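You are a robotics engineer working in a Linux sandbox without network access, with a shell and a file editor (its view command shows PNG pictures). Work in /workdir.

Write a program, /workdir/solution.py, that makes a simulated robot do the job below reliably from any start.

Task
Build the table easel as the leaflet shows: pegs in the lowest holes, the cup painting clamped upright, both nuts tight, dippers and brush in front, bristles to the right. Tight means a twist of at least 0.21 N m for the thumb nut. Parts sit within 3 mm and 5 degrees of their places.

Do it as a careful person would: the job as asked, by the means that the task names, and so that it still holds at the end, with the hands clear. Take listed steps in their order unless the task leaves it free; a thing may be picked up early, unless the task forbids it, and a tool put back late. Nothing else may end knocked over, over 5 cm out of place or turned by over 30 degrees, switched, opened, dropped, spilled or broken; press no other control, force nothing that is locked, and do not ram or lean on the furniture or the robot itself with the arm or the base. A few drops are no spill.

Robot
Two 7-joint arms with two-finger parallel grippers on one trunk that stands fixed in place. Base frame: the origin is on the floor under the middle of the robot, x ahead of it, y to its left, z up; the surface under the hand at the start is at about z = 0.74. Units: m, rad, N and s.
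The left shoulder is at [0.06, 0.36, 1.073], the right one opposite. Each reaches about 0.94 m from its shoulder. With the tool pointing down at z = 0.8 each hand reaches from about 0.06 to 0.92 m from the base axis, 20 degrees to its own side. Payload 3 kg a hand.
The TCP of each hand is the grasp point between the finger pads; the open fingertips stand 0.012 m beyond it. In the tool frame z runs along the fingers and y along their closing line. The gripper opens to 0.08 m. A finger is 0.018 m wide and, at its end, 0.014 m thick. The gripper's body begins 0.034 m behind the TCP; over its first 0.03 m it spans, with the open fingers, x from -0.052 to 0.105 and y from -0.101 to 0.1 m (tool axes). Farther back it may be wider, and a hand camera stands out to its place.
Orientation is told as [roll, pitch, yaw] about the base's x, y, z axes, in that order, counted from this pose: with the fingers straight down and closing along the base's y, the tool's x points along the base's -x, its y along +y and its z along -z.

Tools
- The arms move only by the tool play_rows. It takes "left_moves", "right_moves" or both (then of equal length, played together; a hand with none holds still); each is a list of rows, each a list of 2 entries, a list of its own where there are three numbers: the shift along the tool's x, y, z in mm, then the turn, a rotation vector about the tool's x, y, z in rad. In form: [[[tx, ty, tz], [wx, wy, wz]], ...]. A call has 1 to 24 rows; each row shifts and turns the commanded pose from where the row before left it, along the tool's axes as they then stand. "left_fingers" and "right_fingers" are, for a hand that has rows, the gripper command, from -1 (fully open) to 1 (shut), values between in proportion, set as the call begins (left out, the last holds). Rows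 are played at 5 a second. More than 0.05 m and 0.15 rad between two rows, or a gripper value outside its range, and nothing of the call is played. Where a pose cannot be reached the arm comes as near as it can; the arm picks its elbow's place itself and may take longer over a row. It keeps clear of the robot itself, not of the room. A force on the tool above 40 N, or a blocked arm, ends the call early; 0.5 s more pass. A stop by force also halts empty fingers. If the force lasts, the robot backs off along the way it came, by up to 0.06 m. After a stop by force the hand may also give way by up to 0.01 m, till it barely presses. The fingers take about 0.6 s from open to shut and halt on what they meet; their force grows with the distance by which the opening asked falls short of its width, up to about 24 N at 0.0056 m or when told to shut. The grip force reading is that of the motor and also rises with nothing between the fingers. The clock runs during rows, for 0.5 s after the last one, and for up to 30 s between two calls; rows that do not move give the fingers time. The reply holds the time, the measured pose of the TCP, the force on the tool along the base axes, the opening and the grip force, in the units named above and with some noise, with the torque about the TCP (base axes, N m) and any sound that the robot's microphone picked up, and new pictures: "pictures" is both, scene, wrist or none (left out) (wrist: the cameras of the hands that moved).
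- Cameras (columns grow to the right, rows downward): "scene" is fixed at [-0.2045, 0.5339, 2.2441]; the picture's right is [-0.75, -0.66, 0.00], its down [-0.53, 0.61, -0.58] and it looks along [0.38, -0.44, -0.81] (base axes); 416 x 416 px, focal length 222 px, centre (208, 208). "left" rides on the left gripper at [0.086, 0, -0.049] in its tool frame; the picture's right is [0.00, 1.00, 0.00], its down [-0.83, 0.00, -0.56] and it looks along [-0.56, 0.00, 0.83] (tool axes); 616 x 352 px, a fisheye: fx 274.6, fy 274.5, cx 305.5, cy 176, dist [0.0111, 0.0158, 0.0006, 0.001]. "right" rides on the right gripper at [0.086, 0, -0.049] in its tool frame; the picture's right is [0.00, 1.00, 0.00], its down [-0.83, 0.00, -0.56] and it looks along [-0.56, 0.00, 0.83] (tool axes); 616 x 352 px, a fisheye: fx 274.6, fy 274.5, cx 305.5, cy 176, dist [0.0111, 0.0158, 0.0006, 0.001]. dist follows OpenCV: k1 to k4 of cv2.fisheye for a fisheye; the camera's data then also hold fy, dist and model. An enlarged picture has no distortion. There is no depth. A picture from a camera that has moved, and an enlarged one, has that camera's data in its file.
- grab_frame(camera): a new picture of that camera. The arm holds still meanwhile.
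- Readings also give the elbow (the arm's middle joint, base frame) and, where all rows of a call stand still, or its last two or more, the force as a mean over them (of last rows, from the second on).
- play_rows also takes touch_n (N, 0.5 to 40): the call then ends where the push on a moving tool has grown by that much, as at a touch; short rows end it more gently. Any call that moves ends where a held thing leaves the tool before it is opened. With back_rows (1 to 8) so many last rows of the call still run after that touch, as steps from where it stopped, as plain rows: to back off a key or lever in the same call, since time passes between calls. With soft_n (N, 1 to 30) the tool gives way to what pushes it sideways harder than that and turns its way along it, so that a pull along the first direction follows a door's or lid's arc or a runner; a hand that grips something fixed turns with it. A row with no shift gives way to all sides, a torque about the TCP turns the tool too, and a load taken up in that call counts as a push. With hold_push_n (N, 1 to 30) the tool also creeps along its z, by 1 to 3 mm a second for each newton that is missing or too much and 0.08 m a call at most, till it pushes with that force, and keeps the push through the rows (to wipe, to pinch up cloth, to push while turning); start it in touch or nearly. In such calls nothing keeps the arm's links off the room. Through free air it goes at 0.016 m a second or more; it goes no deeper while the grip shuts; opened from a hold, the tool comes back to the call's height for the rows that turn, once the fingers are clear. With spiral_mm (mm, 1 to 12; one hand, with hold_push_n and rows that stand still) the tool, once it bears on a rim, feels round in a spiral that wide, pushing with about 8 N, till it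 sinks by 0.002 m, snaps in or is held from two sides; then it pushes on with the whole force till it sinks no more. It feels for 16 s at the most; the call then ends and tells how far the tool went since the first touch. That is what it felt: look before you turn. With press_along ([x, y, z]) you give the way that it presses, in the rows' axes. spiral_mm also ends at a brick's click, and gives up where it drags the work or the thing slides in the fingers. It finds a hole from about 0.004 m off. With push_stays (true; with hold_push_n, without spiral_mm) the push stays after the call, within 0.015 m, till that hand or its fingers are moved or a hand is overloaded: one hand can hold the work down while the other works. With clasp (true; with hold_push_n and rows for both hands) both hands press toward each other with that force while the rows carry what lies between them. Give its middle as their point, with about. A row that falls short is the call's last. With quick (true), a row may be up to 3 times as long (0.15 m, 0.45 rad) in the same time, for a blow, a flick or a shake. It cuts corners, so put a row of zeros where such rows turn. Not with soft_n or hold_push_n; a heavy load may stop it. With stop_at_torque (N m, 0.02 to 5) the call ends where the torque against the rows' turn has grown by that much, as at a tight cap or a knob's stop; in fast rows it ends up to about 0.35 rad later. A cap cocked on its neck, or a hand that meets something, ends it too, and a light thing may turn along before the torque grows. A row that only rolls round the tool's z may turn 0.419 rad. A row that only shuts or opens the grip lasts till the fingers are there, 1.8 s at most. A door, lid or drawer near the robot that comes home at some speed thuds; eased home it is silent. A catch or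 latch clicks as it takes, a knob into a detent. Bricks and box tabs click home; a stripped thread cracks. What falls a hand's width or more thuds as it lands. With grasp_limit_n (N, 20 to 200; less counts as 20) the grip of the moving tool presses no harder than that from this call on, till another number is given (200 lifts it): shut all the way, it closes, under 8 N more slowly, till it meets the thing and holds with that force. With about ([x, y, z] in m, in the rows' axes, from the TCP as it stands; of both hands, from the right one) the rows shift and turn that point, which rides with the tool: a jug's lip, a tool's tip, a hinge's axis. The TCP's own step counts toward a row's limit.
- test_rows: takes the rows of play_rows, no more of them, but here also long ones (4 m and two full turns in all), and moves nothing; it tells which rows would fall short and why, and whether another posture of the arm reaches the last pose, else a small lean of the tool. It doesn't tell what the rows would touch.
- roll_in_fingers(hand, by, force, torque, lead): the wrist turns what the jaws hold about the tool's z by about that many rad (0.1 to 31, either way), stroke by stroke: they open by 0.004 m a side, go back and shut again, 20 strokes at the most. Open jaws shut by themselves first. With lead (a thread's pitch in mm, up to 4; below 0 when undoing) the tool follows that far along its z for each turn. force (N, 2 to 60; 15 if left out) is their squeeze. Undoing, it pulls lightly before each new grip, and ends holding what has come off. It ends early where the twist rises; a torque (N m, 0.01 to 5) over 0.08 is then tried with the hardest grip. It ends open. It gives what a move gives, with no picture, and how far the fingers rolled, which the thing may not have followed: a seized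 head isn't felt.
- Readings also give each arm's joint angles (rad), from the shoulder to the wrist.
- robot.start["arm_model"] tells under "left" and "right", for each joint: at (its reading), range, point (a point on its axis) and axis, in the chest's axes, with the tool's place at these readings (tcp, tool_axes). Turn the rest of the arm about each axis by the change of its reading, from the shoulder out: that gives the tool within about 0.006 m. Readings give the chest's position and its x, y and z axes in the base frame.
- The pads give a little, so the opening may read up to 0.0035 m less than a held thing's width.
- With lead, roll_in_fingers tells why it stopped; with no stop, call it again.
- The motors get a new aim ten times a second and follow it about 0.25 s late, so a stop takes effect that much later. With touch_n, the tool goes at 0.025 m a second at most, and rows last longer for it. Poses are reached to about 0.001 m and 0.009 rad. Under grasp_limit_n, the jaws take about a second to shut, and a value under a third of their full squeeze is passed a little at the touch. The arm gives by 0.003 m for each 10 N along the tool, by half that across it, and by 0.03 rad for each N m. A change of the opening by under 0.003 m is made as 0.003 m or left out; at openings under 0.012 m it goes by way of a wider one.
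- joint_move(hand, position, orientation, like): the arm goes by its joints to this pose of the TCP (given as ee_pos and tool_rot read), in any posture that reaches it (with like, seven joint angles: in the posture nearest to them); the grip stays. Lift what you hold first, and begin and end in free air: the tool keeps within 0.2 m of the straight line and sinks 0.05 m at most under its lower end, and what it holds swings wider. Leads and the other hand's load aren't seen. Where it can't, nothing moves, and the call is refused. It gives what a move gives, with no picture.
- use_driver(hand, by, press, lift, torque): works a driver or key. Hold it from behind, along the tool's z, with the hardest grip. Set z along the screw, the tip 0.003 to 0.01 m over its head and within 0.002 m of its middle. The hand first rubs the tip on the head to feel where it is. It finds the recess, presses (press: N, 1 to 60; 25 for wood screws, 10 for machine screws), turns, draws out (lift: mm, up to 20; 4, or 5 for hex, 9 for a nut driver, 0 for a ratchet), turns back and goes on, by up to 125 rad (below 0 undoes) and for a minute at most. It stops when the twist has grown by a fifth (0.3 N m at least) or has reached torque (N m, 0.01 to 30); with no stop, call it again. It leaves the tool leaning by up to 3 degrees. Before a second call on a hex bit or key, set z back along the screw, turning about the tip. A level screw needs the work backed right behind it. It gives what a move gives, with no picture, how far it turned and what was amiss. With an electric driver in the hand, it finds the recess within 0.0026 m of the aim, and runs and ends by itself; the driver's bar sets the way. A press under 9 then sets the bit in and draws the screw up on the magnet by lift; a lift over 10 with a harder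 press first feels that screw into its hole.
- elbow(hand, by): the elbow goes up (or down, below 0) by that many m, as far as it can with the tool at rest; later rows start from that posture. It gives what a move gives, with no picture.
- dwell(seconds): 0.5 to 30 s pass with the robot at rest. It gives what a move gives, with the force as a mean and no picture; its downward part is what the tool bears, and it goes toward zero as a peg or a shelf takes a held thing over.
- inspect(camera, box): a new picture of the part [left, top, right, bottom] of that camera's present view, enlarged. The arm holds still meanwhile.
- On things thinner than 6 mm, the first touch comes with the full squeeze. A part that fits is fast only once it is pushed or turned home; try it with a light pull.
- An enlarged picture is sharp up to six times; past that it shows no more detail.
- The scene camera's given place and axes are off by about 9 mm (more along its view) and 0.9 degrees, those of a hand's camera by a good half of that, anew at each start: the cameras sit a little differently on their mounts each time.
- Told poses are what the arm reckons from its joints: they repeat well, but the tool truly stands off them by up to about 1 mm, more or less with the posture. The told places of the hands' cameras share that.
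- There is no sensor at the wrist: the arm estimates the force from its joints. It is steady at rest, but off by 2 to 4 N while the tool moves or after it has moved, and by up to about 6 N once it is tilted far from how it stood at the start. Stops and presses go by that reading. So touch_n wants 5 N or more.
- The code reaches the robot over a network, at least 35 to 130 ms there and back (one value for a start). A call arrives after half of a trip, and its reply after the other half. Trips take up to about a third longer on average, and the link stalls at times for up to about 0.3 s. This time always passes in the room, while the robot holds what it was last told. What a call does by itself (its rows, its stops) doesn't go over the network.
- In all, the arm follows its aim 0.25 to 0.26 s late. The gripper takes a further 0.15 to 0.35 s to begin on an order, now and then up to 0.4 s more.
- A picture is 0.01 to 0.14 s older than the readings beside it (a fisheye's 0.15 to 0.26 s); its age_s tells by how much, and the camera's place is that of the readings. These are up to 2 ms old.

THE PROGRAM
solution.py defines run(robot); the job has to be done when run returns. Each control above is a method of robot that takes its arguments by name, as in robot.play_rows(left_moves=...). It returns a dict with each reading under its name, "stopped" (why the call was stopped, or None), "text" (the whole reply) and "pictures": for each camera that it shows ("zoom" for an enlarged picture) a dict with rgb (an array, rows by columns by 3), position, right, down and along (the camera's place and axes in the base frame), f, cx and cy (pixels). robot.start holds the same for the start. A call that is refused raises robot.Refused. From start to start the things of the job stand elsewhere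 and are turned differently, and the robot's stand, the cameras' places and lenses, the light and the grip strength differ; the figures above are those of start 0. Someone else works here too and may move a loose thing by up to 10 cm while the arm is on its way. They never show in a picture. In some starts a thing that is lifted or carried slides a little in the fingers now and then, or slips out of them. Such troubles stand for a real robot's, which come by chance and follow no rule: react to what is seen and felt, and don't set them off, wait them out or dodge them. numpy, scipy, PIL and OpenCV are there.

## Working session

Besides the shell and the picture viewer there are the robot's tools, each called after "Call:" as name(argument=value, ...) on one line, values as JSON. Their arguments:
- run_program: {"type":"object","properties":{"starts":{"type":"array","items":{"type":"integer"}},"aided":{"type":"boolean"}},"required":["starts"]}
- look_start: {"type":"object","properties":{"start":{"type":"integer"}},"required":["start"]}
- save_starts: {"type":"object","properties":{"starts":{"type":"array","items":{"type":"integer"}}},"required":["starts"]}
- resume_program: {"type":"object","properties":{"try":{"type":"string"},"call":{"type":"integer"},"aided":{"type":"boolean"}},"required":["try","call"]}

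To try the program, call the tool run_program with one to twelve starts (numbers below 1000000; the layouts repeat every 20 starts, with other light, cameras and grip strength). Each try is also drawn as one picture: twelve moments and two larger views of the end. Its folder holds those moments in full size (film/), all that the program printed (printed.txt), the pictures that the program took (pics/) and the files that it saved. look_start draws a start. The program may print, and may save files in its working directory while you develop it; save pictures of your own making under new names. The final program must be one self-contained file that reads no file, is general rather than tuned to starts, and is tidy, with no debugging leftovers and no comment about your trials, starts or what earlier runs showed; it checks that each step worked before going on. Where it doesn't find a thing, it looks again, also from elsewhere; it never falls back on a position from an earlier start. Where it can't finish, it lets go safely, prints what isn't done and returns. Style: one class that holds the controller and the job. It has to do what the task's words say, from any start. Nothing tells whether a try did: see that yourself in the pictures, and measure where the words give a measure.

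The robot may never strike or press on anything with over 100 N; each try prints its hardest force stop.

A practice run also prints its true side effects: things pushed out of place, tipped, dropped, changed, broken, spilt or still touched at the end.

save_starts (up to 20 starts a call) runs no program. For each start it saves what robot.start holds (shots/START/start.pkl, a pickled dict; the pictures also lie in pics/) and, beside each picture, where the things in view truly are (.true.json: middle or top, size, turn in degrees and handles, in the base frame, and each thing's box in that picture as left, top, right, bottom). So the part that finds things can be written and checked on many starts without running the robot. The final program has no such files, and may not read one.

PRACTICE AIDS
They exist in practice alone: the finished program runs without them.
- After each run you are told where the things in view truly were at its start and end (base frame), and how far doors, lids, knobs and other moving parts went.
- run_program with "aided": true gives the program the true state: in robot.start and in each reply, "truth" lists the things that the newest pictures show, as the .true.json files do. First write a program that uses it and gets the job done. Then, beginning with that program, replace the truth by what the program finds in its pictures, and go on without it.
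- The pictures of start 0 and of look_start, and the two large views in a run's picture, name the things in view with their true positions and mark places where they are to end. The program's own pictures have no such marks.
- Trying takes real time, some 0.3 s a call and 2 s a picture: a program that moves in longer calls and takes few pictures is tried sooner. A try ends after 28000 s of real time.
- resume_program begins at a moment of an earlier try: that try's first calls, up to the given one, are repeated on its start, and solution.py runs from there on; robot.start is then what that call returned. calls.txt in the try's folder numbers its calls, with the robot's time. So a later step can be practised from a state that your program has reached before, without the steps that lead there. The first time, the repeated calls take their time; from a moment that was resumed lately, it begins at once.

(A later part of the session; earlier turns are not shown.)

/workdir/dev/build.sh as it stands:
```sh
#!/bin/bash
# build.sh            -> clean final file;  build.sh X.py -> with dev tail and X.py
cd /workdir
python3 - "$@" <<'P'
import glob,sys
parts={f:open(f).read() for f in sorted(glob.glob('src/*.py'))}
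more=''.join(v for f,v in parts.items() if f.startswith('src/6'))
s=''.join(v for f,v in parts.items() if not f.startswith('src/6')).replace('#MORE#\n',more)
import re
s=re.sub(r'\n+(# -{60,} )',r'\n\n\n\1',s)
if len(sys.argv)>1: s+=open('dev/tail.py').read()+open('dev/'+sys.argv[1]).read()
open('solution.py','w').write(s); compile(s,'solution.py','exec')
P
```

```bash
cd /workdir; dev/build.sh; wc solution.py; python3 -m pyflakes solution.py 2>&1 | head; sed -n 1,420p solution.py
```

```text
 1711 10859 91787 solution.py
python3.13: No module named pyflakes
import contextlib
import functools
import itertools
from types import SimpleNamespace as Record

import cv2
import numpy as np
from scipy.linalg import block_diag, eigh
from scipy.ndimage import maximum_filter1d
from scipy.optimize import least_squares
from scipy.spatial.transform import Rotation

X, Y, Z = np.eye(3)


# ---------------------------------------------------------------- poses (4 x 4, mm)

def frame(position=(0, 0, 0), turn=(0, 0, 0)):
    """A pose from a position and a rotation vector or matrix."""
    pose = np.eye(4)
    pose[:3, :3] = turn if np.ndim(turn) == 2 else Rotation.from_rotvec(turn).as_matrix()
    pose[:3, 3] = position
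    return pose


def shift(x=0.0, y=0.0, z=0.0):
    return frame((x, y, z))


def spin(axis, degrees):
    return frame(turn=axis * np.radians(degrees))


def nudge(six):
    return frame(six[:3], six[3:])


def as_six(pose):
    return np.r_[pose[:3, 3], Rotation.from_matrix(pose[:3, :3]).as_rotvec()]


def inverse(pose):
    return frame(-pose[:3, :3].T @ pose[:3, 3], pose[:3, :3].T)


def adjoint(pose):
    """Turns a small motion in the pose's axes into the same motion in its parent's."""
    turn = pose[:3, :3]
    return np.block([[turn, np.cross(pose[:3, 3], turn.T).T], [np.zeros((3, 3)), turn]])


def carry(pose, points):
    return np.asarray(points, float) @ pose[:3, :3].T + pose[:3, 3]


def moved(pose, by):
    """The pose shifted along the base axes."""
    return frame(by) @ pose


def unit(vectors):
    return vectors / (np.linalg.norm(vectors, axis=-1, keepdims=True) + 1e-12)


def heading(pose):
    """Yaw in degrees, read from the pose's y axis."""
    return np.degrees(np.arctan2(-pose[0, 1], pose[1, 1]))


def levelled(pose, height):
    return shift(*pose[:2, 3], height) @ spin(Z, heading(pose))


def wrapped(degrees):
    return (degrees + 180) % 360 - 180


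def sizes(mm, degrees):
    return np.r_[np.broadcast_to(mm, 3), np.radians(np.broadcast_to(degrees, 3))]


def spread(mm, degrees, axes=np.eye(4)):
    """The covariance of a pose that errs by so much along and about the given axes (its own if left out)."""
    root = adjoint(axes) * sizes(mm, degrees)
    return root @ root.T


# ---------------------------------------------------------------- shapes

def box(x0, x1, y0, y1, z0, z1):
    return np.sort(np.array([[x0, y0, z0], [x1, y1, z1]], float), axis=0)


def corners(block):
    return np.array(list(itertools.product(*block.T)))


def around(points, margin):
    return (points[:, None] + margin * np.vstack([np.eye(3), -np.eye(3)])).reshape(-1, 3)


def within(points, blocks):
    blocks = np.reshape(blocks, (-1, 2, 3))
    return ((points[:, None] > blocks[:, 0]) & (points[:, None] < blocks[:, 1])).all(2).any(1)


def hidden(points, eye, blocks):
    """Which points have one of the blocks between them and the eye."""
    ray = eye - points
    ray = np.where(np.abs(ray) < 1e-9, 1e-9, ray)[:, None]
    a, b = (blocks[:, 0] + 0.1 - points[:, None]) / ray, (blocks[:, 1] - 0.1 - points[:, None]) / ray
    enter, leave = np.minimum(a, b).max(2), np.maximum(a, b).min(2)
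    return ((leave > np.maximum(enter, 0)) & (enter < 1)).any(1)


def line(start, end, step, normals=((0, 0, 0), (0, 0, 0))):
    """Edge samples: rows of point, tangent and the normals of the two faces that meet there."""
    start, end = np.array(start, float), np.array(end, float)
    count = max(2, int(np.linalg.norm(end - start) / step))
    points = np.linspace(start, end, count + 2)[1:-1]
    return np.stack(np.broadcast_arrays(points, unit(end - start), *np.array(normals, float)), 1)


def ring(centre, radius, face, wall=False, count=40):
    """Samples of a circle that is seen from the side `face`; with `wall` also from outside."""
    face = np.array(face, float)
    turn = np.linspace(0, 2 * np.pi, count, endpoint=False)[:, None]
    out = np.cos(turn) * np.roll(face, 1) + np.sin(turn) * np.roll(face, 2)
    return np.stack(np.broadcast_arrays(centre + radius * out, np.cross(face, out), face,
                                        out if wall else face), 1)


def block_edges(blocks, cuts=(), step=2.5):
    """Samples of the creases of a body made of blocks with blocks cut out of it."""
    samples = []
    for block, axis, i, j in itertools.product([*blocks, *cuts], range(3), (0, 1), (0, 1)):
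        ends = block.copy()
        ends[:, (axis + 1) % 3], ends[:, (axis + 2) % 3] = block[i, (axis + 1) % 3], block[j, (axis + 2) % 3]
        samples.append(line(*ends, step))
    samples = np.vstack(samples)
    filled = 0
    for a, b in itertools.product((-0.05, 0.05), repeat=2):
        probe = samples[:, 0] + a * np.roll(samples[:, 1], 1, 1) + b * np.roll(samples[:, 1], 2, 1)
        filled = filled + (within(probe, blocks) & ~within(probe, cuts))
    return samples[filled % 2 == 1]


def shape(blocks, edges, rods=(), opaque=None):
    """blocks: room taken; edges: samples; rods: (start, end, radius), seen by their outlines;
    opaque: the blocks that hide the shape's own edges."""
    blocks = np.reshape(blocks, (-1, 2, 3))
    bounds = np.array([blocks[:, 0].min(0), blocks[:, 1].max(0)])
    return Record(blocks=blocks, edges=np.vstack(edges), rods=list(rods), bounds=bounds,
                  opaque=blocks if opaque is None else np.reshape(opaque, (-1, 2, 3)))


def seen_edges(model, eye):
    """Points and tangents of the model's edges that can be seen from the eye (model axes)."""
    edges = model.edges
    facing = np.einsum('nij,nj->ni', edges[:, 2:], unit(eye - edges[:, 0]))
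    flat = (edges[:, 2] == edges[:, 3]).all(1)
    edges = [edges[(facing.max(1) > np.where(flat, 0.2, 0.05)) | ~edges[:, 2].any(1)]]
    for start, end, radius in model.rods:
        along = unit(np.subtract(end, start))
        towards = eye - start - along * ((eye - start) @ along)
        near = min(radius / np.linalg.norm(towards), 1)
        for side in (-1, 1):
            out = radius * (unit(towards) * near + side * np.cross(along, unit(towards)) * np.sqrt(1 - near ** 2))
            edges.append(line(start + out, end + out, max(0.7, np.linalg.norm(np.subtract(end, start)) / 40)))
    edges = np.vstack(edges)
    edges = edges[~hidden(edges[:, 0], eye, model.opaque)]
    return edges[:, 0], edges[:, 1]


# ---------------------------------------------------------------- the kit
# Part axes are the easel's: x to the back, y to the left, z up, origin under the middle.

def post(radius, z0, z1):
    return box(-radius, radius, -radius, radius, z0, z1)


def make_foot():
    blocks = [box(-80, 80, 80, 120, 0, 30), box(-80, 80, -80, -120, 0, 30), box(-80, 50, -80, 80, 0, 18),
              box(-79, -55, 68, 76, 18, 39), box(-79, -55, -49, -41, 18, 39)]
    cuts = [box(26.75, 43.25, side * 87.75, side * 112.25, 4, 30) for side in (1, -1)]
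    cuts += [box(-72.3, -61.7, y - 4, y + 4, 34, 39) for y in (72, -45)]
    return shape(blocks, [block_edges(blocks, cuts)] + [ring((-30, y, 18), 18.9, Z) for y in (40, -40)])


def make_upright():
    shaft, core = box(-7.8, 7.8, -11.8, 11.8, 4.2, 210.8), box(-6.2, 6.2, -10.2, 10.2, 0, 215)
    ends = block_edges([core], step=1.5)
    holes = [ring((8 * side, 0, z), 3.9, side * X) for side in (1, -1) for z in (45, 70, 95)]
    return shape([box(-8, 8, -12, 12, 0, 215), post(3, 215, 243)], [block_edges([shaft]), ends[ends[:, 1, 2] == 0], *holes],
                 rods=[(216 * Z, 241 * Z, 2.9)], opaque=[shaft, core])


def make_bar(width, height, holes_at, groove):
    body = box(-width / 2, width / 2, -122, 122, 0, height)
    holes = [box(holes_at - 8.55, holes_at + 8.55, side * 87.45, side * 112.55, 0, height) for side in (1, -1)]
    return shape([body], [block_edges([body], holes + [groove])])


def make_rail():
    body = box(-12, 12, -118, 118, 0, 12)
    holes = [ring((0, y, 6 + 6 * side), 3.5, side * Z, count=24) for y in (100, -100) for side in (1, -1)]
    return shape([body], [block_edges([body]), *holes])


def make_painting():
    body = box(-2, 2, -90, 90, 0, 130)
    return shape([body], [block_edges([body])])


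def make_peg():
    return shape([box(-18, 0, -7, 7, -7, 7), box(0, 20, -3.5, 3.5, -3.5, 3.5)],
                 [ring((-18, 0, 0), 6, -X), ring((0, 0, 0), 7, X, True), ring((20, 0, 0), 2.4, X, True, 16)],
                 rods=[(-17 * X, -0.5 * X, 7), (0.5 * X, 18.5 * X, 3.5)],
                 opaque=[box(-18, 0, -5, 5, -5, 5), box(-17, -1, -6.6, 6.6, -2, 2), box(-17, -1, -2, 2, -6.6, 6.6)])


def make_washer():
    return shape([post(11, 0, 3)], [ring(3 * Z, 11, Z, True, 60), ring(0 * Z, 11, -Z, True, 60),
                                    ring(3 * Z, 3.6, Z, count=20)], opaque=[])


def make_nut():
    return shape([post(14, 6, 16), post(8, 0, 6)],
                 [ring(16 * Z, 13, Z, True, 60), ring(6 * Z, 13.8, -Z, True, 60), ring(16 * Z, 3.15, Z, count=20)],
                 rods=[(7 * Z, 15 * Z, 13.8)], opaque=[])


def make_dipper():
    return shape([post(18, 0, 30)], [ring(30 * Z, 18, Z, True, 60), ring(30 * Z, 16.5, Z, count=60),
                                     ring(0 * Z, 18, -Z, True, 60)], rods=[(Z, 29 * Z, 18)], opaque=[])


def make_brush():
    ends = [line((-5, -110, 0), (5, -110, 0), 1), line((-4, -52, 4), (4, -52, 4), 1),
            line((-5, -94, 2), (5, -94, 2), 1), line((-2, 110, 0), (2, 110, 0), 1)]
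    return shape([box(-5.5, 5.5, -110, 110, -4.5, 4.5)], ends, opaque=[],
                 rods=[(-50 * Y, 20 * Y, 4.5), (20 * Y, 90 * Y, 4.5)])


def make_tray():
    """The mat and the holders on it; the origin lies on the mat under the painting."""
    mat = box(-285, 35, -130, 730, -12, 0)
    holders = [box(-14, 14, -35, 35, 0, 21.5), box(-30, 10, 530, 690, 0, 28),
               *(box(-85, -63, y - 12, y + 12, 0, 24) for y in (40, 100)),
               *(box(-265, -235, y - 4, y + 4, 0, 17) for y in (100, -30))]
    return shape([mat, *holders], [block_edges([mat], step=8), block_edges(holders)])


FOOT, UPRIGHT, PEG, PAINTING, RAIL = make_foot(), make_upright(), make_peg(), make_painting(), make_rail()
LEDGE = make_bar(54, 22, 11, box(-10.5, -1.5, -92.5, 92.5, 4, 22))
CLAMP = make_bar(49, 18, 8.5, box(-20, 0, -122, 122, 0, 6))
WASHER, NUT, DIPPER, BRUSH, TRAY = make_washer(), make_nut(), make_dipper(), make_brush(), make_tray()


# ---------------------------------------------------------------- pictures

def project(view, points):
    """Pixels of points given in the camera's axes."""
    if view.dist is None:
        flat = points[..., :2] / np.maximum(points[..., 2:], 1e-3)
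    else:
        radius = np.linalg.norm(points[..., :2], axis=-1, keepdims=True) + 1e-9
        off_axis = np.arctan2(radius, points[..., 2:])
        flat = points[..., :2] / radius * off_axis * np.polyval([*view.dist[::-1], 1], off_axis ** 2)
    return flat * view.f + view.centre


def in_picture(view, pixels, border=3):
    return ((pixels > border) & (pixels < np.array(view.image.shape[1::-1]) - 1 - border)).all(-1)


def coarser(view, point, most=2.5):
    """The view with no more than so many pixels to a millimetre at the point: knurls and threads then blur into lines."""
    scale = most * np.linalg.norm(point - view.camera[:3, 3]) / view.f
    if scale < 1:
        view.image = cv2.resize(view.image, None, fx=scale, fy=scale, interpolation=cv2.INTER_AREA)
        view.f, view.centre = view.f * scale, (view.centre + 0.5) * scale - 0.5
    return view


def sample(image, pixels):
    pixels = pixels.astype(np.float32)
    return cv2.remap(image, pixels[..., 0], pixels[..., 1], cv2.INTER_LINEAR, borderMode=cv2.BORDER_REPLICATE)


def outline(model, pose, view, cover):
    """The model's edges in a view: pixels, normals, how far a change of pose moves each, and their points.
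    cover: (pose, blocks) of what may stand in front."""
    eye = view.camera[:3, 3]
    points, tangents = seen_edges(model, carry(inverse(pose), eye))
    to_camera = inverse(view.camera) @ pose
    free = in_picture(view, project(view, carry(to_camera, points))) & (carry(to_camera, points)[:, 2] > 10)
    for place, blocks in [view.hand, *cover]:
        free &= ~hidden(carry(inverse(place) @ pose, points), carry(inverse(place), eye), blocks)
    points, tangents = points[free], tangents[free]
    pixels = project(view, carry(to_camera, points))

    def flow(motion):
        return (project(view, carry(to_camera, points + 1e-3 * motion)) - pixels) / 1e-3

    normals = unit(flow(tangents))[:, ::-1] * (1, -1)
    motions = [X, Y, Z] + [np.cross(axis, points) for axis in (X, Y, Z)]
    return pixels, normals, np.stack([(flow(motion) * normals).sum(1) for motion in motions], 1), points


def edge_profile(view, pixels, normals, reach):
    """Edge strength (0 to 1) at the crests along each normal, in half pixels from -reach to reach,
    and the exact offset of each crest."""
    steps = np.arange(-2 * reach - 2, 2 * reach + 3) / 2
    across = pixels[:, None] + normals[:, None] * steps[:, None]
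    colour = np.mean([sample(view.image, across + k * (normals[:, None, ::-1] * (1, -1))) for k in (-2, -1, 0, 1, 2)], 0)
    slope = np.linalg.norm(colour[:, 2:] - colour[:, :-2], axis=2)
    before, here, after = slope[:, :-2], slope[:, 1:-1], slope[:, 2:]
    crest = (here >= before) & (here > after) & (here > 0.45 * maximum_filter1d(here, 11, axis=1))
    offset = steps[2:-2] + 0.25 * (before - after) / np.minimum(before - 2 * here + after, -1e-6)
    return np.where(crest, here ** 2 / (here ** 2 + view.grain ** 2), 0), offset


def widened(strength, offset, width):
    """For each place along the normals: the support of the best crest nearby, and where that lies."""
    count = strength.shape[1]
    support, target = np.zeros_like(strength), np.zeros_like(strength)
    for k in range(-min(int(5 * width), count - 1), min(int(5 * width), count - 1) + 1):
        to, source = slice(max(0, -k), count - max(0, k)), slice(max(0, k), count - max(0, -k))
        value = strength[:, source] * np.exp(-0.5 * (k / 2 / width) ** 2)
        better = value > support[:, to]
        support[:, to][better], target[:, to][better] = value[better], offset[:, source][better]
    return support, target


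def fit(model, guess, views, doubt, cover=(), search=True):
    """Lay the model on the edges in the views. guess and doubt (see spread) are the prior.
    Gives the pose, the share of its edges that were found, a score that asks for edges in every direction,
    their points, and what they tell about the change from the guess (as information and evidence)."""
    rng = np.random.default_rng(0)
    state, prior, root = np.zeros(6), np.linalg.inv(doubt), np.linalg.cholesky(doubt)
    for stage in range(0 if search else 2, 5):
        pose = guess @ nudge(state)
        screens = [(pose @ inverse(guess) @ place, blocks) for place, blocks in cover]
        parts = [(view, *outline(model, pose, view, screens)) for view in views]
        parts = [part for part in parts if len(part[1])]
        if sum(len(part[1]) for part in parts) < 12:
            return Record(pose=guess, share=0.0, score=0.0, points=[])
        if stage < 2:
            thin = max(1, sum(len(part[1]) for part in parts) // 300)
            parts = [(view, *(column[::thin] for column in rest)) for view, *rest in parts]
        gain = np.vstack([part[3] for part in parts])
        scatter = np.percentile(np.linalg.norm(gain @ root, axis=1), 80)
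        reach = int(np.clip((2.5, 0.8, 0, 0, 0)[stage] * scatter, 5, 90))
        strength, offset = map(np.vstack, zip(*(edge_profile(*part[:3], reach) for part in parts)))
        rows = np.arange(len(gain))

        def look_up(tables, changes):
            place = np.rint(2 * (changes @ gain.T + reach)).astype(int)
            inside = (place >= 0) & (place <= 4 * reach)
            return [table[rows, np.clip(place, 0, 4 * reach)] * inside for table in tables]

        def merit(support, changes):
            return look_up([support], changes)[0].mean(1) - 0.004 * ((state + changes) @ prior * (state + changes)).sum(1)

        changes, widths = np.zeros((1, 6)), [1.5, 1.0] if stage == 2 else [0.8]
        if stage < 2:
            widths = np.geomspace(max(1.5, reach / 10), 1.0, 4)
            changes = np.vstack([changes, rng.normal(size=(4000, 6)) @ root.T * (1.1, 0.35)[stage]])
        for width, keep in zip(widths, (150, 60, 20, 8)):
            support, target = widened(strength, offset, width)
            changes = changes[np.argsort(-merit(support, changes))[:keep]]
            for _ in range(3):
                weight, aim = look_up([support, target], changes)
                weight = weight / width ** 2
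                information = np.einsum('hn,ni,nj->hij', weight, gain, gain, optimize=True) + prior
                changes = np.linalg.solve(information, ((weight * aim) @ gain - prior @ state)[..., None])[..., 0]
        best = np.argmax(merit(support, changes))
        state = state + changes[best]
    found = look_up([support], changes)[0][best]
    normals = np.vstack([part[2] for part in parts])
    least = eigh((normals.T * found) @ normals + np.eye(2), normals.T @ normals + 2 * np.eye(2), eigvals_only=True)[0]
    return Record(pose=guess @ nudge(state), share=found.mean(), score=(found.mean() + least) / 2,
                  points=np.vstack([part[4] for part in parts]),
                  information=information[best] - prior, evidence=information[best] @ state)


def left_after(doubt, eyes, point):
    """What is left of the doubt (3 x 3) about a point once it has been seen from one of the eyes."""
    rays = (point - eyes)[..., None]
    square = (rays ** 2).sum(-2, keepdims=True)
    across = np.eye(3) - rays * rays.swapaxes(-1, -2) / square
    return np.linalg.inv(np.linalg.inv(doubt) + (1000 ** 2 * across + 70 ** 2 * np.eye(3)) / square)


def edge_maps(view, low, size, cell, height, slack):
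    """Seen from above on a level at that height: where edges of each of 8 directions run."""
    grid = np.stack(np.broadcast_arrays(*np.meshgrid(*(low[i] + cell * np.arange(size[i]) for i in (0, 1)),
                                                     indexing='ij'), height), -1)
    pixels = project(view, carry(inverse(view.camera), grid))
    plan = cv2.GaussianBlur(sample(view.image, pixels), (0, 0), 0.7)
    dx, dy = np.gradient(plan, axis=(0, 1))
    cosine, sine = (dx * dx - dy * dy).sum(2), 2 * (dx * dy).sum(2)
    power = np.hypot(cosine, sine) + (0.6 * view.grain) ** 2
    seen, maps = in_picture(view, pixels), []
    for twice in np.arange(8) * np.pi / 4:
        match = np.clip(-(cosine * np.cos(twice) + sine * np.sin(twice)) / power, 0, 1) ** 3
        match = cv2.dilate(match.astype(np.float32), np.ones((slack, slack)))
        maps.append(np.where(seen, match - 0.5 * cv2.blur(match, (15, 15)), 0.15).astype(np.float32))
    return maps


def search(model, rest, yaws, view, centre, reach, count=6):
    """Likely poses of a model that lies as `rest`, turned by one of the yaws, within reach (x, y) of centre."""
    radius = np.linalg.norm(carry(rest, corners(model.bounds))[:, :2], axis=1).max()
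    cell = 2.0 if radius > 60 else 0.8
    rim, span = int(radius / cell) + 2, (np.broadcast_to(reach, 2) / cell).astype(int) * 2
    low, maps = centre[:2] - (span / 2 + rim) * cell, {}
    best, best_yaw = np.zeros(span // 2, np.float32), np.zeros(span // 2)
    for yaw in yaws:
```

```bash
cd /workdir; sed -n 420,720p solution.py
```

```text
    for yaw in yaws:
        pose = spin(Z, yaw) @ rest
        points, tangents = seen_edges(model, carry(inverse(moved(pose, centre * (1, 1, 0))), view.camera[:3, 3]))
        points, tangents = carry(pose, points), tangents @ pose[:3, :3].T
        level = np.flatnonzero(np.abs(tangents[:, 2]) < 0.5)
        along = np.abs(tangents[level] @ pose[:3, 1]) > 0.7
        level = np.hstack([group[::len(group) // 80 + 1] for group in (level[along], level[~along])])
        total = np.zeros_like(best)
        for (x, y, z), tangent in zip(points[level], tangents[level]):
            layer = round(z / (2 * cell)) * 2 * cell
            if layer not in maps:
                maps[layer] = edge_maps(view, low, span + 2 * rim, cell, layer, 3)
            i, j = rim + round(x / cell), rim + round(y / cell)
            direction = round(np.arctan2(tangent[1], tangent[0]) * 8 / np.pi) % 8
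            total += maps[layer][direction][i:i + span[0]:2, j:j + span[1]:2]
        total /= max(len(level), 1)
        best_yaw[total > best] = yaw
        best = np.maximum(best, total)
    peaks = np.argwhere(best == cv2.dilate(best, np.ones((5, 5))))
    peaks = peaks[np.argsort(-best[tuple(peaks.T)])[:count]]
    return [shift(*(low + (rim + 2 * peak) * cell)) @ spin(Z, best_yaw[tuple(peak)]) @ rest for peak in peaks]


# ---------------------------------------------------------------- the arm and its room

HANDS = ('left', 'right')
OTHER = {'left': 'right', 'right': 'left'}
DOWN = spin(Y, 180)
OPEN = 80.0
HAND_BLOCKS = np.array([box(-21, 21, -102, 102, -60, -34), box(-30, 30, -102, 102, -106, -60),
                        box(-52, -20, -17, 17, -82, -46), box(20, 85, -6, 6, -100, -66),
                        box(-45, 45, -35, 35, -170, -105), box(-30, 30, -95, 95, -150, -106)])
CAMERA_MOUNT, CAMERA_BLOCKS = shift(90, 0, -65.5) @ spin(Y, -34), np.array([box(-13, 13, -13, 13, -13, 13)])
WRIST_BLOCKS = np.array([box(-48, 48, -48, 48, -90, 54), box(46, 140, -56, 56, -54, 54)])
FOREARM_BLOCKS = np.array([box(-70, 70, -70, 70, 100, 440), box(-66, 66, 25, 142, -66, 210)])


def finger_blocks(opening):
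    return np.array([box(-half, half, side * opening / 2, side * (opening / 2 + thick), z0, z1) for side in (1, -1)
                     for half, thick, z0, z1 in ((9, 14, -8, 12), (10.5, 22, -20, -8), (10.5, 27, -34, -20))])


def frames(origins, x_axes, z_axes):
    poses = np.tile(np.eye(4), (len(origins), 1, 1))
    poses[:, :3] = np.stack([x_axes, np.cross(z_axes, x_axes), z_axes, origins], 2)
    return poses


def posture(arm, positions, directions):
    """How the arm stands, elbow up, with the tool at these positions and pointing in these directions."""
    flange = positions - 207 * directions
    side = unit(np.cross(Z, flange - arm.shoulder))
    back = unit(np.cross(side, directions))
    wrist = flange + 88 * back
    span = np.linalg.norm(wrist - arm.shoulder, axis=1, keepdims=True)
    out = (wrist - arm.shoulder) / span
    ahead = (span ** 2 + 327 ** 2 - 393 ** 2) / (2 * span)
    elbow = arm.shoulder + ahead * out + np.sqrt(np.maximum(327 ** 2 - ahead ** 2, 0)) * np.cross(out, side)
    forearm = unit(wrist - elbow)
    bend = np.degrees(np.arctan2(-(forearm * back).sum(1), (forearm * directions).sum(1))) - 12
    return Record(side=side, back=back, span=span[:, 0], bend=bend, lean=np.abs((directions * side).sum(1)),
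                  wrist=frames(flange, back, directions), forearm=frames(wrist, unit(np.cross(side, forearm)), -forearm))


def twist(arm, tools):
    """The last joint's angle in degrees, counted from the middle of its range."""
    back = posture(arm, tools[:, :3, 3], tools[:, :3, 2]).back
    turn = np.arctan2((back * tools[:, :3, 1]).sum(1), (back * tools[:, :3, 0]).sum(1))
    return wrapped(np.degrees(turn) - arm.middle)


def strain(arm, tools):
    """How awkward tool poses are for the arm: 0 at ease, 1 at the limit."""
    stance = posture(arm, tools[:, :3, 3], tools[:, :3, 2])
    return np.max([(stance.span - 660) / 48, (330 - stance.span) / 60, (10 - stance.bend) / 30,
                   (stance.bend - 120) / 30, (stance.lean - 0.3) / 0.45, (np.abs(twist(arm, tools)) - 125) / 30,
                   (0.6 + tools[:, 2, 2]) / 0.4, np.zeros(len(tools))], 0)


def forward(arm, joints):
    """For rows of joint angles: the tool poses, and how each joint moves them (by 300 mm and rad)."""
    poses, lines = np.tile(np.eye(4), (len(joints), 1, 1)), []
    for point, axis, change in zip(arm.points, arm.axes, (joints - arm.joints).T):
        lines.append((poses[:, :3, :3] @ point + poses[:, :3, 3], poses[:, :3, :3] @ axis))
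        turn = np.tile(np.eye(4), (len(joints), 1, 1))
        turn[:, :3, :3] = Rotation.from_rotvec(np.outer(change, axis)).as_matrix()
        poses = poses @ frame(point) @ turn @ frame(-point)
    poses = poses @ arm.first
    return poses, np.stack([np.hstack([np.cross(axis, poses[:, :3, 3] - point) / 300, axis]) for point, axis in lines], 2)


def joints_for(arm, tools):
    """The joint angles, elbow up, that put the tool at each of the poses."""
    out = tools[:, :3, 3] - 207 * tools[:, :3, 2] - arm.shoulder
    joints = np.tile([0, 0.3, 0, 1.9, 0, 1.0, 0], (len(tools), 1))
    joints[:, 0] = np.arctan2(out[:, 1], out[:, 0]) * np.sign(arm.axes[0, 2])
    joints[:, 6] = np.radians(twist(arm, tools) + arm.middle) * arm.sense
    for _ in range(25):
        poses, gains = forward(arm, joints)
        turn = Rotation.from_matrix(tools[:, :3, :3] @ poses[:, :3, :3].swapaxes(1, 2)).as_rotvec()
        upright = -joints * (0, 0, 0.5, 0, 0.15, 0, 0)
        error = np.hstack([(tools - poses)[:, :3, 3] / 300, turn]) - (gains @ upright[..., None])[..., 0]
        change = upright + (np.linalg.pinv(gains) @ error[..., None])[..., 0]
        joints += change / np.maximum(1, np.abs(change).max(1, keepdims=True) / 0.3)
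    return joints


def glide(start, end, step):
    """Poses from start to end, which differ in position only."""
    return np.linspace(start, end, int(np.linalg.norm(end - start) / step) + 2)


def rows_through(start, legs):
    """Rows for play_rows that lead from start through legs of (pose, longest step)."""
    rows = []
    for end, step in legs:
        turn = as_six(inverse(start) @ end)[3:]
        count = int(max(np.linalg.norm((end - start)[:3, 3]) / step, np.linalg.norm(turn) / 0.145)) + 1
        stride = start[:3, :3].T @ (end - start)[:3, 3] / count
        rows += [[Rotation.from_rotvec(-turn * k / count).apply(stride).tolist(), (turn / count).tolist()]
                 for k in range(count)]
        start = end
    return rows


def solids(poses, blocks, margin=0.0):
    """Blocks placed at poses: for each its centre, its three axes and its half sizes."""
    poses = np.reshape(poses, (-1, 1, 4, 4))
    placed = np.empty((len(poses), len(blocks), 5, 3))
    placed[:, :, 1:4] = poses[..., :3, :3].swapaxes(-1, -2)
    placed[:, :, 0] = np.einsum('pbij,bi->pbj', placed[:, :, 1:4], blocks.mean(1)) + poses[..., :3, 3]
    placed[:, :, 4] = (blocks[:, 1] - blocks[:, 0]) / 2 + margin
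    return placed


def arm_solids(arm, tools, margin=0.0):
    stance, inward = posture(arm, tools[:, :3, 3], tools[:, :3, 2]), np.diag([1, -np.sign(arm.middle), 1, 1])
    return np.hstack([solids(tools, HAND_BLOCKS, margin), solids(tools @ CAMERA_MOUNT, CAMERA_BLOCKS, margin),
                      solids(stance.wrist, WRIST_BLOCKS, margin), solids(stance.forearm @ inward, FOREARM_BLOCKS, margin)])


def clearance(moving, fixed, plenty=40.0):
    """For each set of moving solids, the least gap to the fixed ones (negative where they overlap)."""
    def half_extent(items, axes):
        return np.einsum('nai,ni->na', np.abs(axes @ items[:, 1:4].swapaxes(1, 2)), items[:, 4])

    flat = moving.reshape(-1, 5, 3)
    apart = np.abs(flat[:, None, 0] - fixed[:, 0]) - half_extent(flat, np.eye(3))[:, None] - half_extent(fixed, np.eye(3))
    i, j = np.nonzero(apart.max(2) < plenty)
    a, b = flat[i], fixed[j]
    axes = np.hstack([a[:, 1:4], b[:, 1:4], unit(np.cross(a[:, 1:4, None], b[:, None, 1:4]) + 1e-6).reshape(-1, 9, 3)])
    gaps = np.abs(np.einsum('nai,ni->na', axes, b[:, 0] - a[:, 0])) - half_extent(a, axes) - half_extent(b, axes)
    least = np.full(len(flat), float(plenty))
    np.minimum.at(least, i, gaps.max(1))
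    return least.reshape(moving.shape[:2]).min(1)


# ---------------------------------------------------------------- how each part is handled

def grips(points, width, yaws, pitches, depth=0.0, gaps=(6,), cost=0.0, rolls=(0,), sink=0.0):
    """Tool poses in a part's axes; of each list the first is liked best. depth: how far beyond the TCP the point lies;
    gaps: the play of each open finger; sink: how much deeper to go so that the fingertips surely touch the ground."""
    return [Record(pose=shift(*point) @ spin(Z, yaw) @ spin(X, roll) @ spin(Y, -pitch) @ DOWN @ shift(z=-depth),
                   width=width, opening=width + 2 * gap, depth=depth, sink=sink,
                   cost=cost + abs(pitch - pitches[0]) / 10 + abs(roll - rolls[0]) / 10 + gaps[0] - gap
                   + np.linalg.norm(np.subtract(point, points[0])) / 20)
            for point, yaw, pitch, roll, gap in itertools.product(points, yaws, pitches, rolls, gaps)]


def bar_grips(width, heights):
    return [grip for height in heights for grip in
            grips([(0, y, height) for y in (0, 15, -15, 28, -28)], width, (90, -90), (0, 10, -10, 20, -20),
                  gaps=(6, 3), cost=height - heights[0])]


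def turns(axis, step):
    return [spin(axis, degrees) for degrees in range(0, 360, step)]


def pair(x, y, z):
    return [(x, y, z), (x, -y, z)]


def lying(model, turn):
    """The pose in which a part, so turned, lies on a level with its middle over the origin."""
    points = carry(turn, np.vstack([corners(block) for block in model.blocks]))
    return shift(*-(points.min(0) + points.max(0))[:2] / 2, -points[:, 2].min()) @ turn


def kind(model, holds, joints, alike=(np.eye(4),), rests=(np.eye(4),), draw=20 * Z, leans=(0,), **seating):
    """joints: the points where it meets what carries it; alike: turns that leave it the same;
    rests: the turns in which it can lie on a level, the usual one first; draw: its way out of its holder;
    leans: by how many degrees the fingers may be askew when they take it; seating: see target."""
    return Record(model=model, grips=holds, joints=np.array(joints, float), alike=np.array(alike), draw=draw, leans=leans,
                  rests=[lying(model, turn) for turn in rests], seating=seating)


def rest_of(sort, place):
    return max(sort.rests, key=lambda rest: rest[2, :3] @ place[2, :3])


def likes_of(sort, rest):
    """In how many headings a part that lies so looks the same."""
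    return np.isclose((rest @ sort.alike @ inverse(rest))[:, 2, 2], 1).sum()


# Grips that cost 15 suit a part that has fallen; those that cost 30 only serve to lay it down more handily.
ACROSS = (90, -90, 70, -70, 110, -110)

KINDS = {
    'foot': kind(FOOT, grips([(-30, 0, 21)], 47, (0, 180), (0, 10, -10, 20, -20), gaps=(7,))
                 + grips([(19.5, 40, 17), (19.5, -40, 17)], 63, (90, -90), (0, 10, -10, 20, -20), cost=3),
                 pair(35, 100, 31), press=12, slack=15),
    'upright': kind(UPRIGHT, grips([(0, 0, 200)], 24, (0,), (45, 40, 50, 35, 55), gaps=(8,))
                    + grips([(0, 0, 185)], 24, (0,), (50, 45, 55, 60), depth=11, gaps=(7, 3), cost=15)
                    + grips([(0, 0, 185)], 16, (90,), (50, 45, 55, 40, 60), depth=7, gaps=(7, 3), cost=15)
                    + grips([(0, 0, z) for z in (110, 70, 160, 25)], 24, (0,), ACROSS, depth=7.5, gaps=(7, 3), cost=30)
                    + grips([(0, 0, z) for z in (110, 70, 160, 25)], 16, (90,), ACROSS, depth=7.5, gaps=(7, 3), cost=30),
                    pair(-8, 12, 0) + pair(8, 12, 0), turns(Z, 180), [spin(X, 90) @ spin(Z, 90), spin(X, 90)],
                    draw=36 * Z, press=26, slack=12),
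    'peg': kind(PEG, grips([(-20, 0, 0), (-18, 0, 0)], 14, (0,), (23, 21, 25), depth=6)
                + grips([(-18, 0, 0), (-20, 0, 0)], 14, (0,), (23, 21, 25), depth=9.3, gaps=(6, 3), cost=15)
                + grips([(-9, 0, 0), (-15, 0, 0)], 14, (0, 180), (0, 20, -20), depth=9.3, gaps=(6, 3), cost=30)
                + grips([(1, 0, 0)], 38, (90, -90), (0, 20, -20), depth=9.3, gaps=(5, 3), cost=30),
                pair(18, 3, 0), turns(X, 5), draw=-23 * X, short=shift(5) @ spin(Y, -3) @ shift(-14.5), press=0),
    'ledge': kind(LEDGE, bar_grips(54, (16, 25.5)), pair(11, 100, 0), slack=6),
    'painting': kind(PAINTING, grips([(0, y, 111) for y in (0, 15, -15, 30, -30)], 4, (90, -90),
                                     (0, 10, -10, 20, -20), depth=2, gaps=(12,)),
                     pair(0, 88, 0), rests=[spin(Y, 90)], draw=32 * Z, leans=range(-20, 21, 4),
                     short=spin(Y, -1), slack=6),
    'clamp': kind(CLAMP, bar_grips(49, (15, 25)), pair(8.5, 100, 0), slack=8),
    'rail': kind(RAIL, bar_grips(24, (14.5, 18)), pair(0, 100, 0), turns(Z, 180), slack=6),
    'washer': kind(WASHER, grips([(0, 0, 1.5)], 22, (0,), (10, 0, 20, 30), depth=8)
                   + grips([(0, 0, 1.5)], 22, (0,), (0,), depth=11.1, gaps=(6, 3), cost=15, sink=1.5)
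                   + grips([(5, 0, 2.8)], 22, (0,), (15,), depth=12.2, gaps=(6, 3), cost=20, sink=1.5),
                   [(0, 0, 0)], turns(Z, 15), short=shift(z=6), press=0, slack=5),
    'nut': kind(NUT, grips([(0, 0, 11)], 28, (0,), (0,), depth=5)
                + grips([(0, 0, 11)], 28, (0,), (15, 25, 35, 45), depth=7, gaps=(6, 3), cost=2)
                + grips([(0, 0, 11)], 28, (0,), (-45, -25, *ACROSS), depth=7, gaps=(6, 3), cost=30),
                [(0, 0, 0)], turns(Z, 15), turns(X, 45)[:3], short=shift(z=6)),
    'dipper': kind(DIPPER, grips([(0, 0, 25)], 36, (0,), (20, 15, 25, 30, 45), depth=5, gaps=(5, 3))
                   + grips([(0, 0, 15)], 36, (0,), ACROSS, depth=5, gaps=(5, 3), cost=30)
                   + grips([(0, 0, 15)], 30, (0, 180), (0,), depth=5, gaps=(5, 3), cost=30, rolls=(90, -90)),
                   pair(-13, 13, 0) + pair(13, 13, 0), turns(Z, 15), turns(X, 90)[:2], slack=5),
    'brush': kind(BRUSH, grips([(0, y, 0) for y in (-5, 10, -20)], 9, (90, -90), (0,), depth=7, gaps=(5,),
                               rolls=(0, 24, -24, 27, -27))
                  + grips([(0, y, 0) for y in (-5, 10, -20)], 9, (90, -90), (0,), depth=8.3, cost=15, sink=1),
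                  [(0, 72, 0), (0, -45, 0), (0, -110, 0)]),
}


def target(on, seat, entry, short=np.eye(4), press=7.0, slack=3.0):
    """on: the parts that are to carry a thing; seat: its place on them; short: where it is let go, counted from there;
    entry: from that to where it first meets them; press: the force that seats it; slack: how far short it may stop."""
    return Record(on=on, seat=seat, entry=entry, short=short, press=press, slack=slack)


def step(name, on, seat, entry, holder=None, loose=None):
    """holder: the part's place in a holder of the tray; loose: roughly where on the tray to search for it."""
    sort = KINDS[name.split()[-1]]
    return Record(name=name, kind=sort, holder=holder, loose=loose, **vars(target(on, shift(*seat), entry, **sort.seating)))


UPRIGHTS, NUTS = ('right upright', 'left upright'), ('right nut', 'left nut')
LEAFLET = [
    step('foot', (), (0, 0, 0), 10 * Z, loose=(-150, 280)),
    step('right upright', ('foot',), (35, -100, 4), 26 * Z, holder=shift(-10, 560, 4)),
    step('left upright', ('foot',), (35, 100, 4), 26 * Z, holder=shift(-10, 660, 4)),
    step('right peg', ('right upright',), (-8, 0, 45), -10.5 * X, holder=shift(-84, 100, 16) @ spin(Y, -3)),
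    step('left peg', ('left upright',), (-8, 0, 45), -10.5 * X, holder=shift(-84, 40, 16) @ spin(Y, -3)),
    step('ledge', UPRIGHTS, (-11, 0, 52), 191 * Z, loose=(-220, 590)),
    step('painting', ('ledge',), (-6, 0, 4), 18 * Z, holder=shift(0, 0, 0)),
    step('clamp', UPRIGHTS, (-8.5, 0, 178), 65 * Z, loose=(-150, 590)),
    step('rail', UPRIGHTS, (0, 0, 215), 28 * Z, loose=(-100, 590)),
    step('right washer', ('right upright',), (0, 0, 227), 10 * Z, holder=shift(-85, -30, 10)),
    step('left washer', ('left upright',), (0, 0, 227), 10 * Z, holder=shift(-85, -90, 10)),
    step('right nut', ('right upright',), (0, 0, 230), 7 * Z, loose=(-170, 70)),
    step('left nut', ('left upright',), (0, 0, 230), 7 * Z, loose=(-170, 70)),
    step('right dipper', ('foot',), (-30, -40, 6), 12 * Z, loose=(-170, -60)),
    step('left dipper', ('foot',), (-30, 40, 6), 12 * Z, loose=(-170, -60)),
    step('brush', ('foot',), (-67, 0, 38), 5 * Z, holder=shift(-250, 10, 16.5)),
]
GROUNDS = [box(-278, 28, -123, 723, 0, 0), box(-290, 48, -255, -145, -12, -12), box(-290, 48, 745, 855, -12, -12)]
ROOM_BLOCKS = np.array([box(-420, 600, -700, 1300, -60, -11), box(60, 600, 100, 1000, -11, 130),
                        box(100, 600, 350, 1000, 0, 330), box(-1000, 600, 900, 1000, -60, 900)])


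# ---------------------------------------------------------------- the job

TABLE_HEIGHT, MAT_HEIGHT, FOOT_HEIGHT = 740.0, 752.0, 770.0
HOVER = 55.0
NUT_TORQUES = (0.28, 0.23)
TRIES = 8
PECKS = [(0, 0), (1.3, 0), (-1.3, 0), (0, 1.3), (0, -1.3)]
CAMERA_DOUBT, MODEL_DOUBT = spread(0.8, 0.2), spread(0.1, 0.05)
STILL = [[0, 0, 0], [0, 0, 0]]


class EaselBuilder:
    """Finds the kit with the hand cameras and builds the easel in the leaflet's order.
    Whatever goes wrong in a step is raised as RuntimeError, and the step is tried afresh."""
```

```bash
cd /workdir; sed -n 985,1110p solution.py
```

```text
        for hand in (hand for hand in HANDS if not self.arms[hand].held):
            arm = self.arms[hand]
            tools, seen = self.viewpoints(hand, points, distances, elevations, without)
            eyes = (tools @ arm.lens)[:, :3, 3]
            cost = (10 * (1 - seen) + 4 * np.log(np.trace(left_after(doubt, eyes, middle), axis1=1, axis2=2))
                    + strain(arm, tools) + np.abs(twist(arm, tools) - twist(arm, self.tool(hand)[None])) / 120
                    + np.linalg.norm((tools - self.tool(hand))[:, :3, 3], axis=1) / 400)
            for eye in [view.camera[:3, 3] for view in unlike] + self.shunned:
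                cost += 8 * (unit(middle - eyes) @ unit(middle - eye) > 0.95)
            choices += zip(cost, itertools.repeat(hand), tools)
        for _, hand, tool in sorted(choices, key=lambda choice: choice[0])[:16:3]:
            with contextlib.suppress(RuntimeError):
                self.travel(hand, tool)
                self.last_eye = (tool @ self.arms[hand].lens)[:3, 3]
                return self.snap(hand, around(points, margin))
        raise RuntimeError('there is no place to look from')

    def extent(self, name, margin=0.0):
        return carry(self.place(name), corners(self.parts[name].kind.model.bounds + [[-margin], [margin]]))

    def observe(self, names, doubt, view):
        """Corrects the places of parts from a view, which is allowed a small error of its own.
        doubt: their joint covariance. Gives the parts that were seen and the doubt that is left."""
        places, seen = [self.place(name) for name in names], set()
        information = np.linalg.inv(block_diag(doubt, CAMERA_DOUBT))
        evidence = np.zeros(len(information))
        for i, (name, place) in enumerate(zip(names, places)):
            own = slice(6 * i, 6 * i + 6)
            found = fit(self.parts[name].kind.model, place, [view], doubt[own, own] + spread(1.2, 0.4),
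                        view.other + self.bodies([name]))
            if found.share < 0.53:
                continue
            seen.add(name)
            camera = inverse(place) @ view.camera
            size = np.linalg.norm(found.points.std(0))
            depth = np.r_[(0.003 + 0.25 / size) * (camera[:3, 3] - found.points.mean(0)), 0, 0, 0]
            blur = np.linalg.inv(9 * np.eye(6) + found.information @ (np.outer(depth, depth) + MODEL_DOUBT))
            link = np.zeros((6, len(information)))
            link[:, own], link[:, -6:] = np.eye(6), adjoint(camera)
            information += link.T @ blur @ found.information @ link
            evidence += link.T @ blur @ found.evidence
        doubt = np.linalg.inv(information)
        for name, place, change in zip(names, places, (doubt @ evidence).reshape(-1, 6)):
            self.set_place(name, place @ nudge(change), self.parts[name].base)
        return seen, doubt[:-6, :-6]

    def detect(self, model, rests, yaws, view, centre, reach, doubt, cover=()):
        """The best fit of a model anywhere within reach of centre."""
        guesses = [guess for rest in rests for guess in search(model, rest, yaws, view, centre, reach)]
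        return sorted((fit(model, guess, [view], doubt, cover) for guess in guesses), key=lambda found: -found.score)

    # ------------------------------------------------------------ getting to know the place

    def calibrate(self, hand):
        """Finds how the camera sits on the hand, and the hand's tilt, from views of the foot."""
        arm, foot, sights = self.arms[hand], self.parts['foot'], []
        if foot.lost:
            self.seek('foot')
        foot.lost = True
        tools, _ = self.viewpoints(hand, self.extent('foot'), (290,), (35, 50, 65, 80), ['foot'], room=40)
        chosen = [int(np.argmin(np.linalg.norm(tools - self.tool(hand), axis=(1, 2))))]
        while len(chosen) < 6:
            apart = np.linalg.norm(tools[:, None, :3, :3] - tools[chosen, :3, :3], axis=(2, 3))
            chosen.append(int(np.argmax(apart.min(1))))
        tools = tools[chosen]
        order = np.argsort(twist(arm, tools) * np.sign(arm.middle))
        for tool in tools[order[::-1]]:
            self.travel(hand, tool)
            view = self.snap(hand, self.extent('foot', 15))
            found = fit(FOOT, self.place('foot'), [view], spread(10, 1.5), view.other)
            if found.share > 0.62:
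                sights.append((self.told(hand), inverse(view.camera) @ found.pose))
        if len(sights) < 5:
            raise RuntimeError(f'the {hand} camera did not see the foot often enough')
        rough = levelled(self.place('foot'), MAT_HEIGHT)
        usual = np.r_[sizes(6, 0.8), sizes((30, 30, 1.5), (0.05, 0.05, 5)), np.full(3, 0.007)]

        def misfit(errors):
            tilt = Rotation.from_rotvec(errors[12:]).as_matrix()
            return np.hstack([as_six(inverse(rough @ nudge(errors[6:12])) @ frame(told[:3, 3], tilt @ told[:3, :3])
                                     @ arm.lens @ nudge(errors[:6]) @ sight) / sizes(0.3, 0.08)
                              for told, sight in sights] + [errors / usual])

        solution = least_squares(misfit, np.zeros(15), x_scale=usual, loss='soft_l1', f_scale=2)
        if np.abs(solution.fun[:-15]).max() > 8:
            raise RuntimeError(f'the views of the {hand} camera disagree')
        arm.lens_error, arm.tilt = nudge(solution.x[:6]), Rotation.from_rotvec(solution.x[12:]).as_matrix()
        self.set_place('foot', rough @ nudge(solution.x[6:12]), None)
        foot.lost = False

    def find_tray(self, view):
        best = self.detect(TRAY, [shift(z=MAT_HEIGHT)], range(-15, 16), view, np.array([870.0, -280, 0]),
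                           (130, 220), spread(8, 1.5))[0]
        if best.share > 0.55:
            self.set_tray(best.pose)
        return best.share > 0.55

    def set_tray(self, pose):
        self.tray = levelled(pose, MAT_HEIGHT)
        for name, part in self.parts.items():
            if part.holder is not None:
                self.set_place(name, self.tray @ part.holder, None)

    def taken(self, name, place, view):
        """Whether another part is known to be where the view seems to show this one; the foot may lie right behind it."""
        eye, middle = view.camera[:3, 3], carry(place, [self.parts[name].kind.model.bounds.mean(0)])
        others = self.bodies([other for other, part in self.parts.items() if name in (other, part.base)])[:-1]
        return any(hidden(carry(inverse(pose), middle + (0 if blocks is FOOT.blocks else 15) * unit(middle - eye)),
                          carry(inverse(pose), eye), blocks)[0] for pose, blocks in others)

    def settled(self, name, place):
        """A part lies level unless it is tipped over the edge of the mat or has fallen against something."""
        sort, on_tray = self.parts[name].kind, inverse(self.tray) @ place
        rest, over_mat = rest_of(sort, place), TRAY.blocks[0] + [[0, 0, -300], [0, 0, 300]]
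        on_mat = within(carry(on_tray, around(sort.model.bounds.mean(0)[None], 6)), over_mat).all()
        level = levelled(place @ inverse(rest), MAT_HEIGHT if on_mat else TABLE_HEIGHT) @ rest
        tipped = not on_mat and within(carry(on_tray, sort.model.edges[:, 0]), over_mat).any()
        heights = MAT_HEIGHT + carry(place - level, corners(sort.model.bounds))[:, 2]
        if self.parts[name].plan and heights.max() > MAT_HEIGHT + 3.5:
            return moved(level, (FOOT_HEIGHT - MAT_HEIGHT) * Z) if np.abs(heights - FOOT_HEIGHT).max() < 3.5 else place
        return place if tipped else level

    def likeliest(self, name, view, centre, reach):
        """The best fit in a view of a part that lies on the mat, on the table or across the mat's edge.
        One that has been in the hand may also lie on its side or on another part."""
        sort, fallen, finds = self.parts[name].kind, bool(self.parts[name].plan), [Record(score=0.0)]
```

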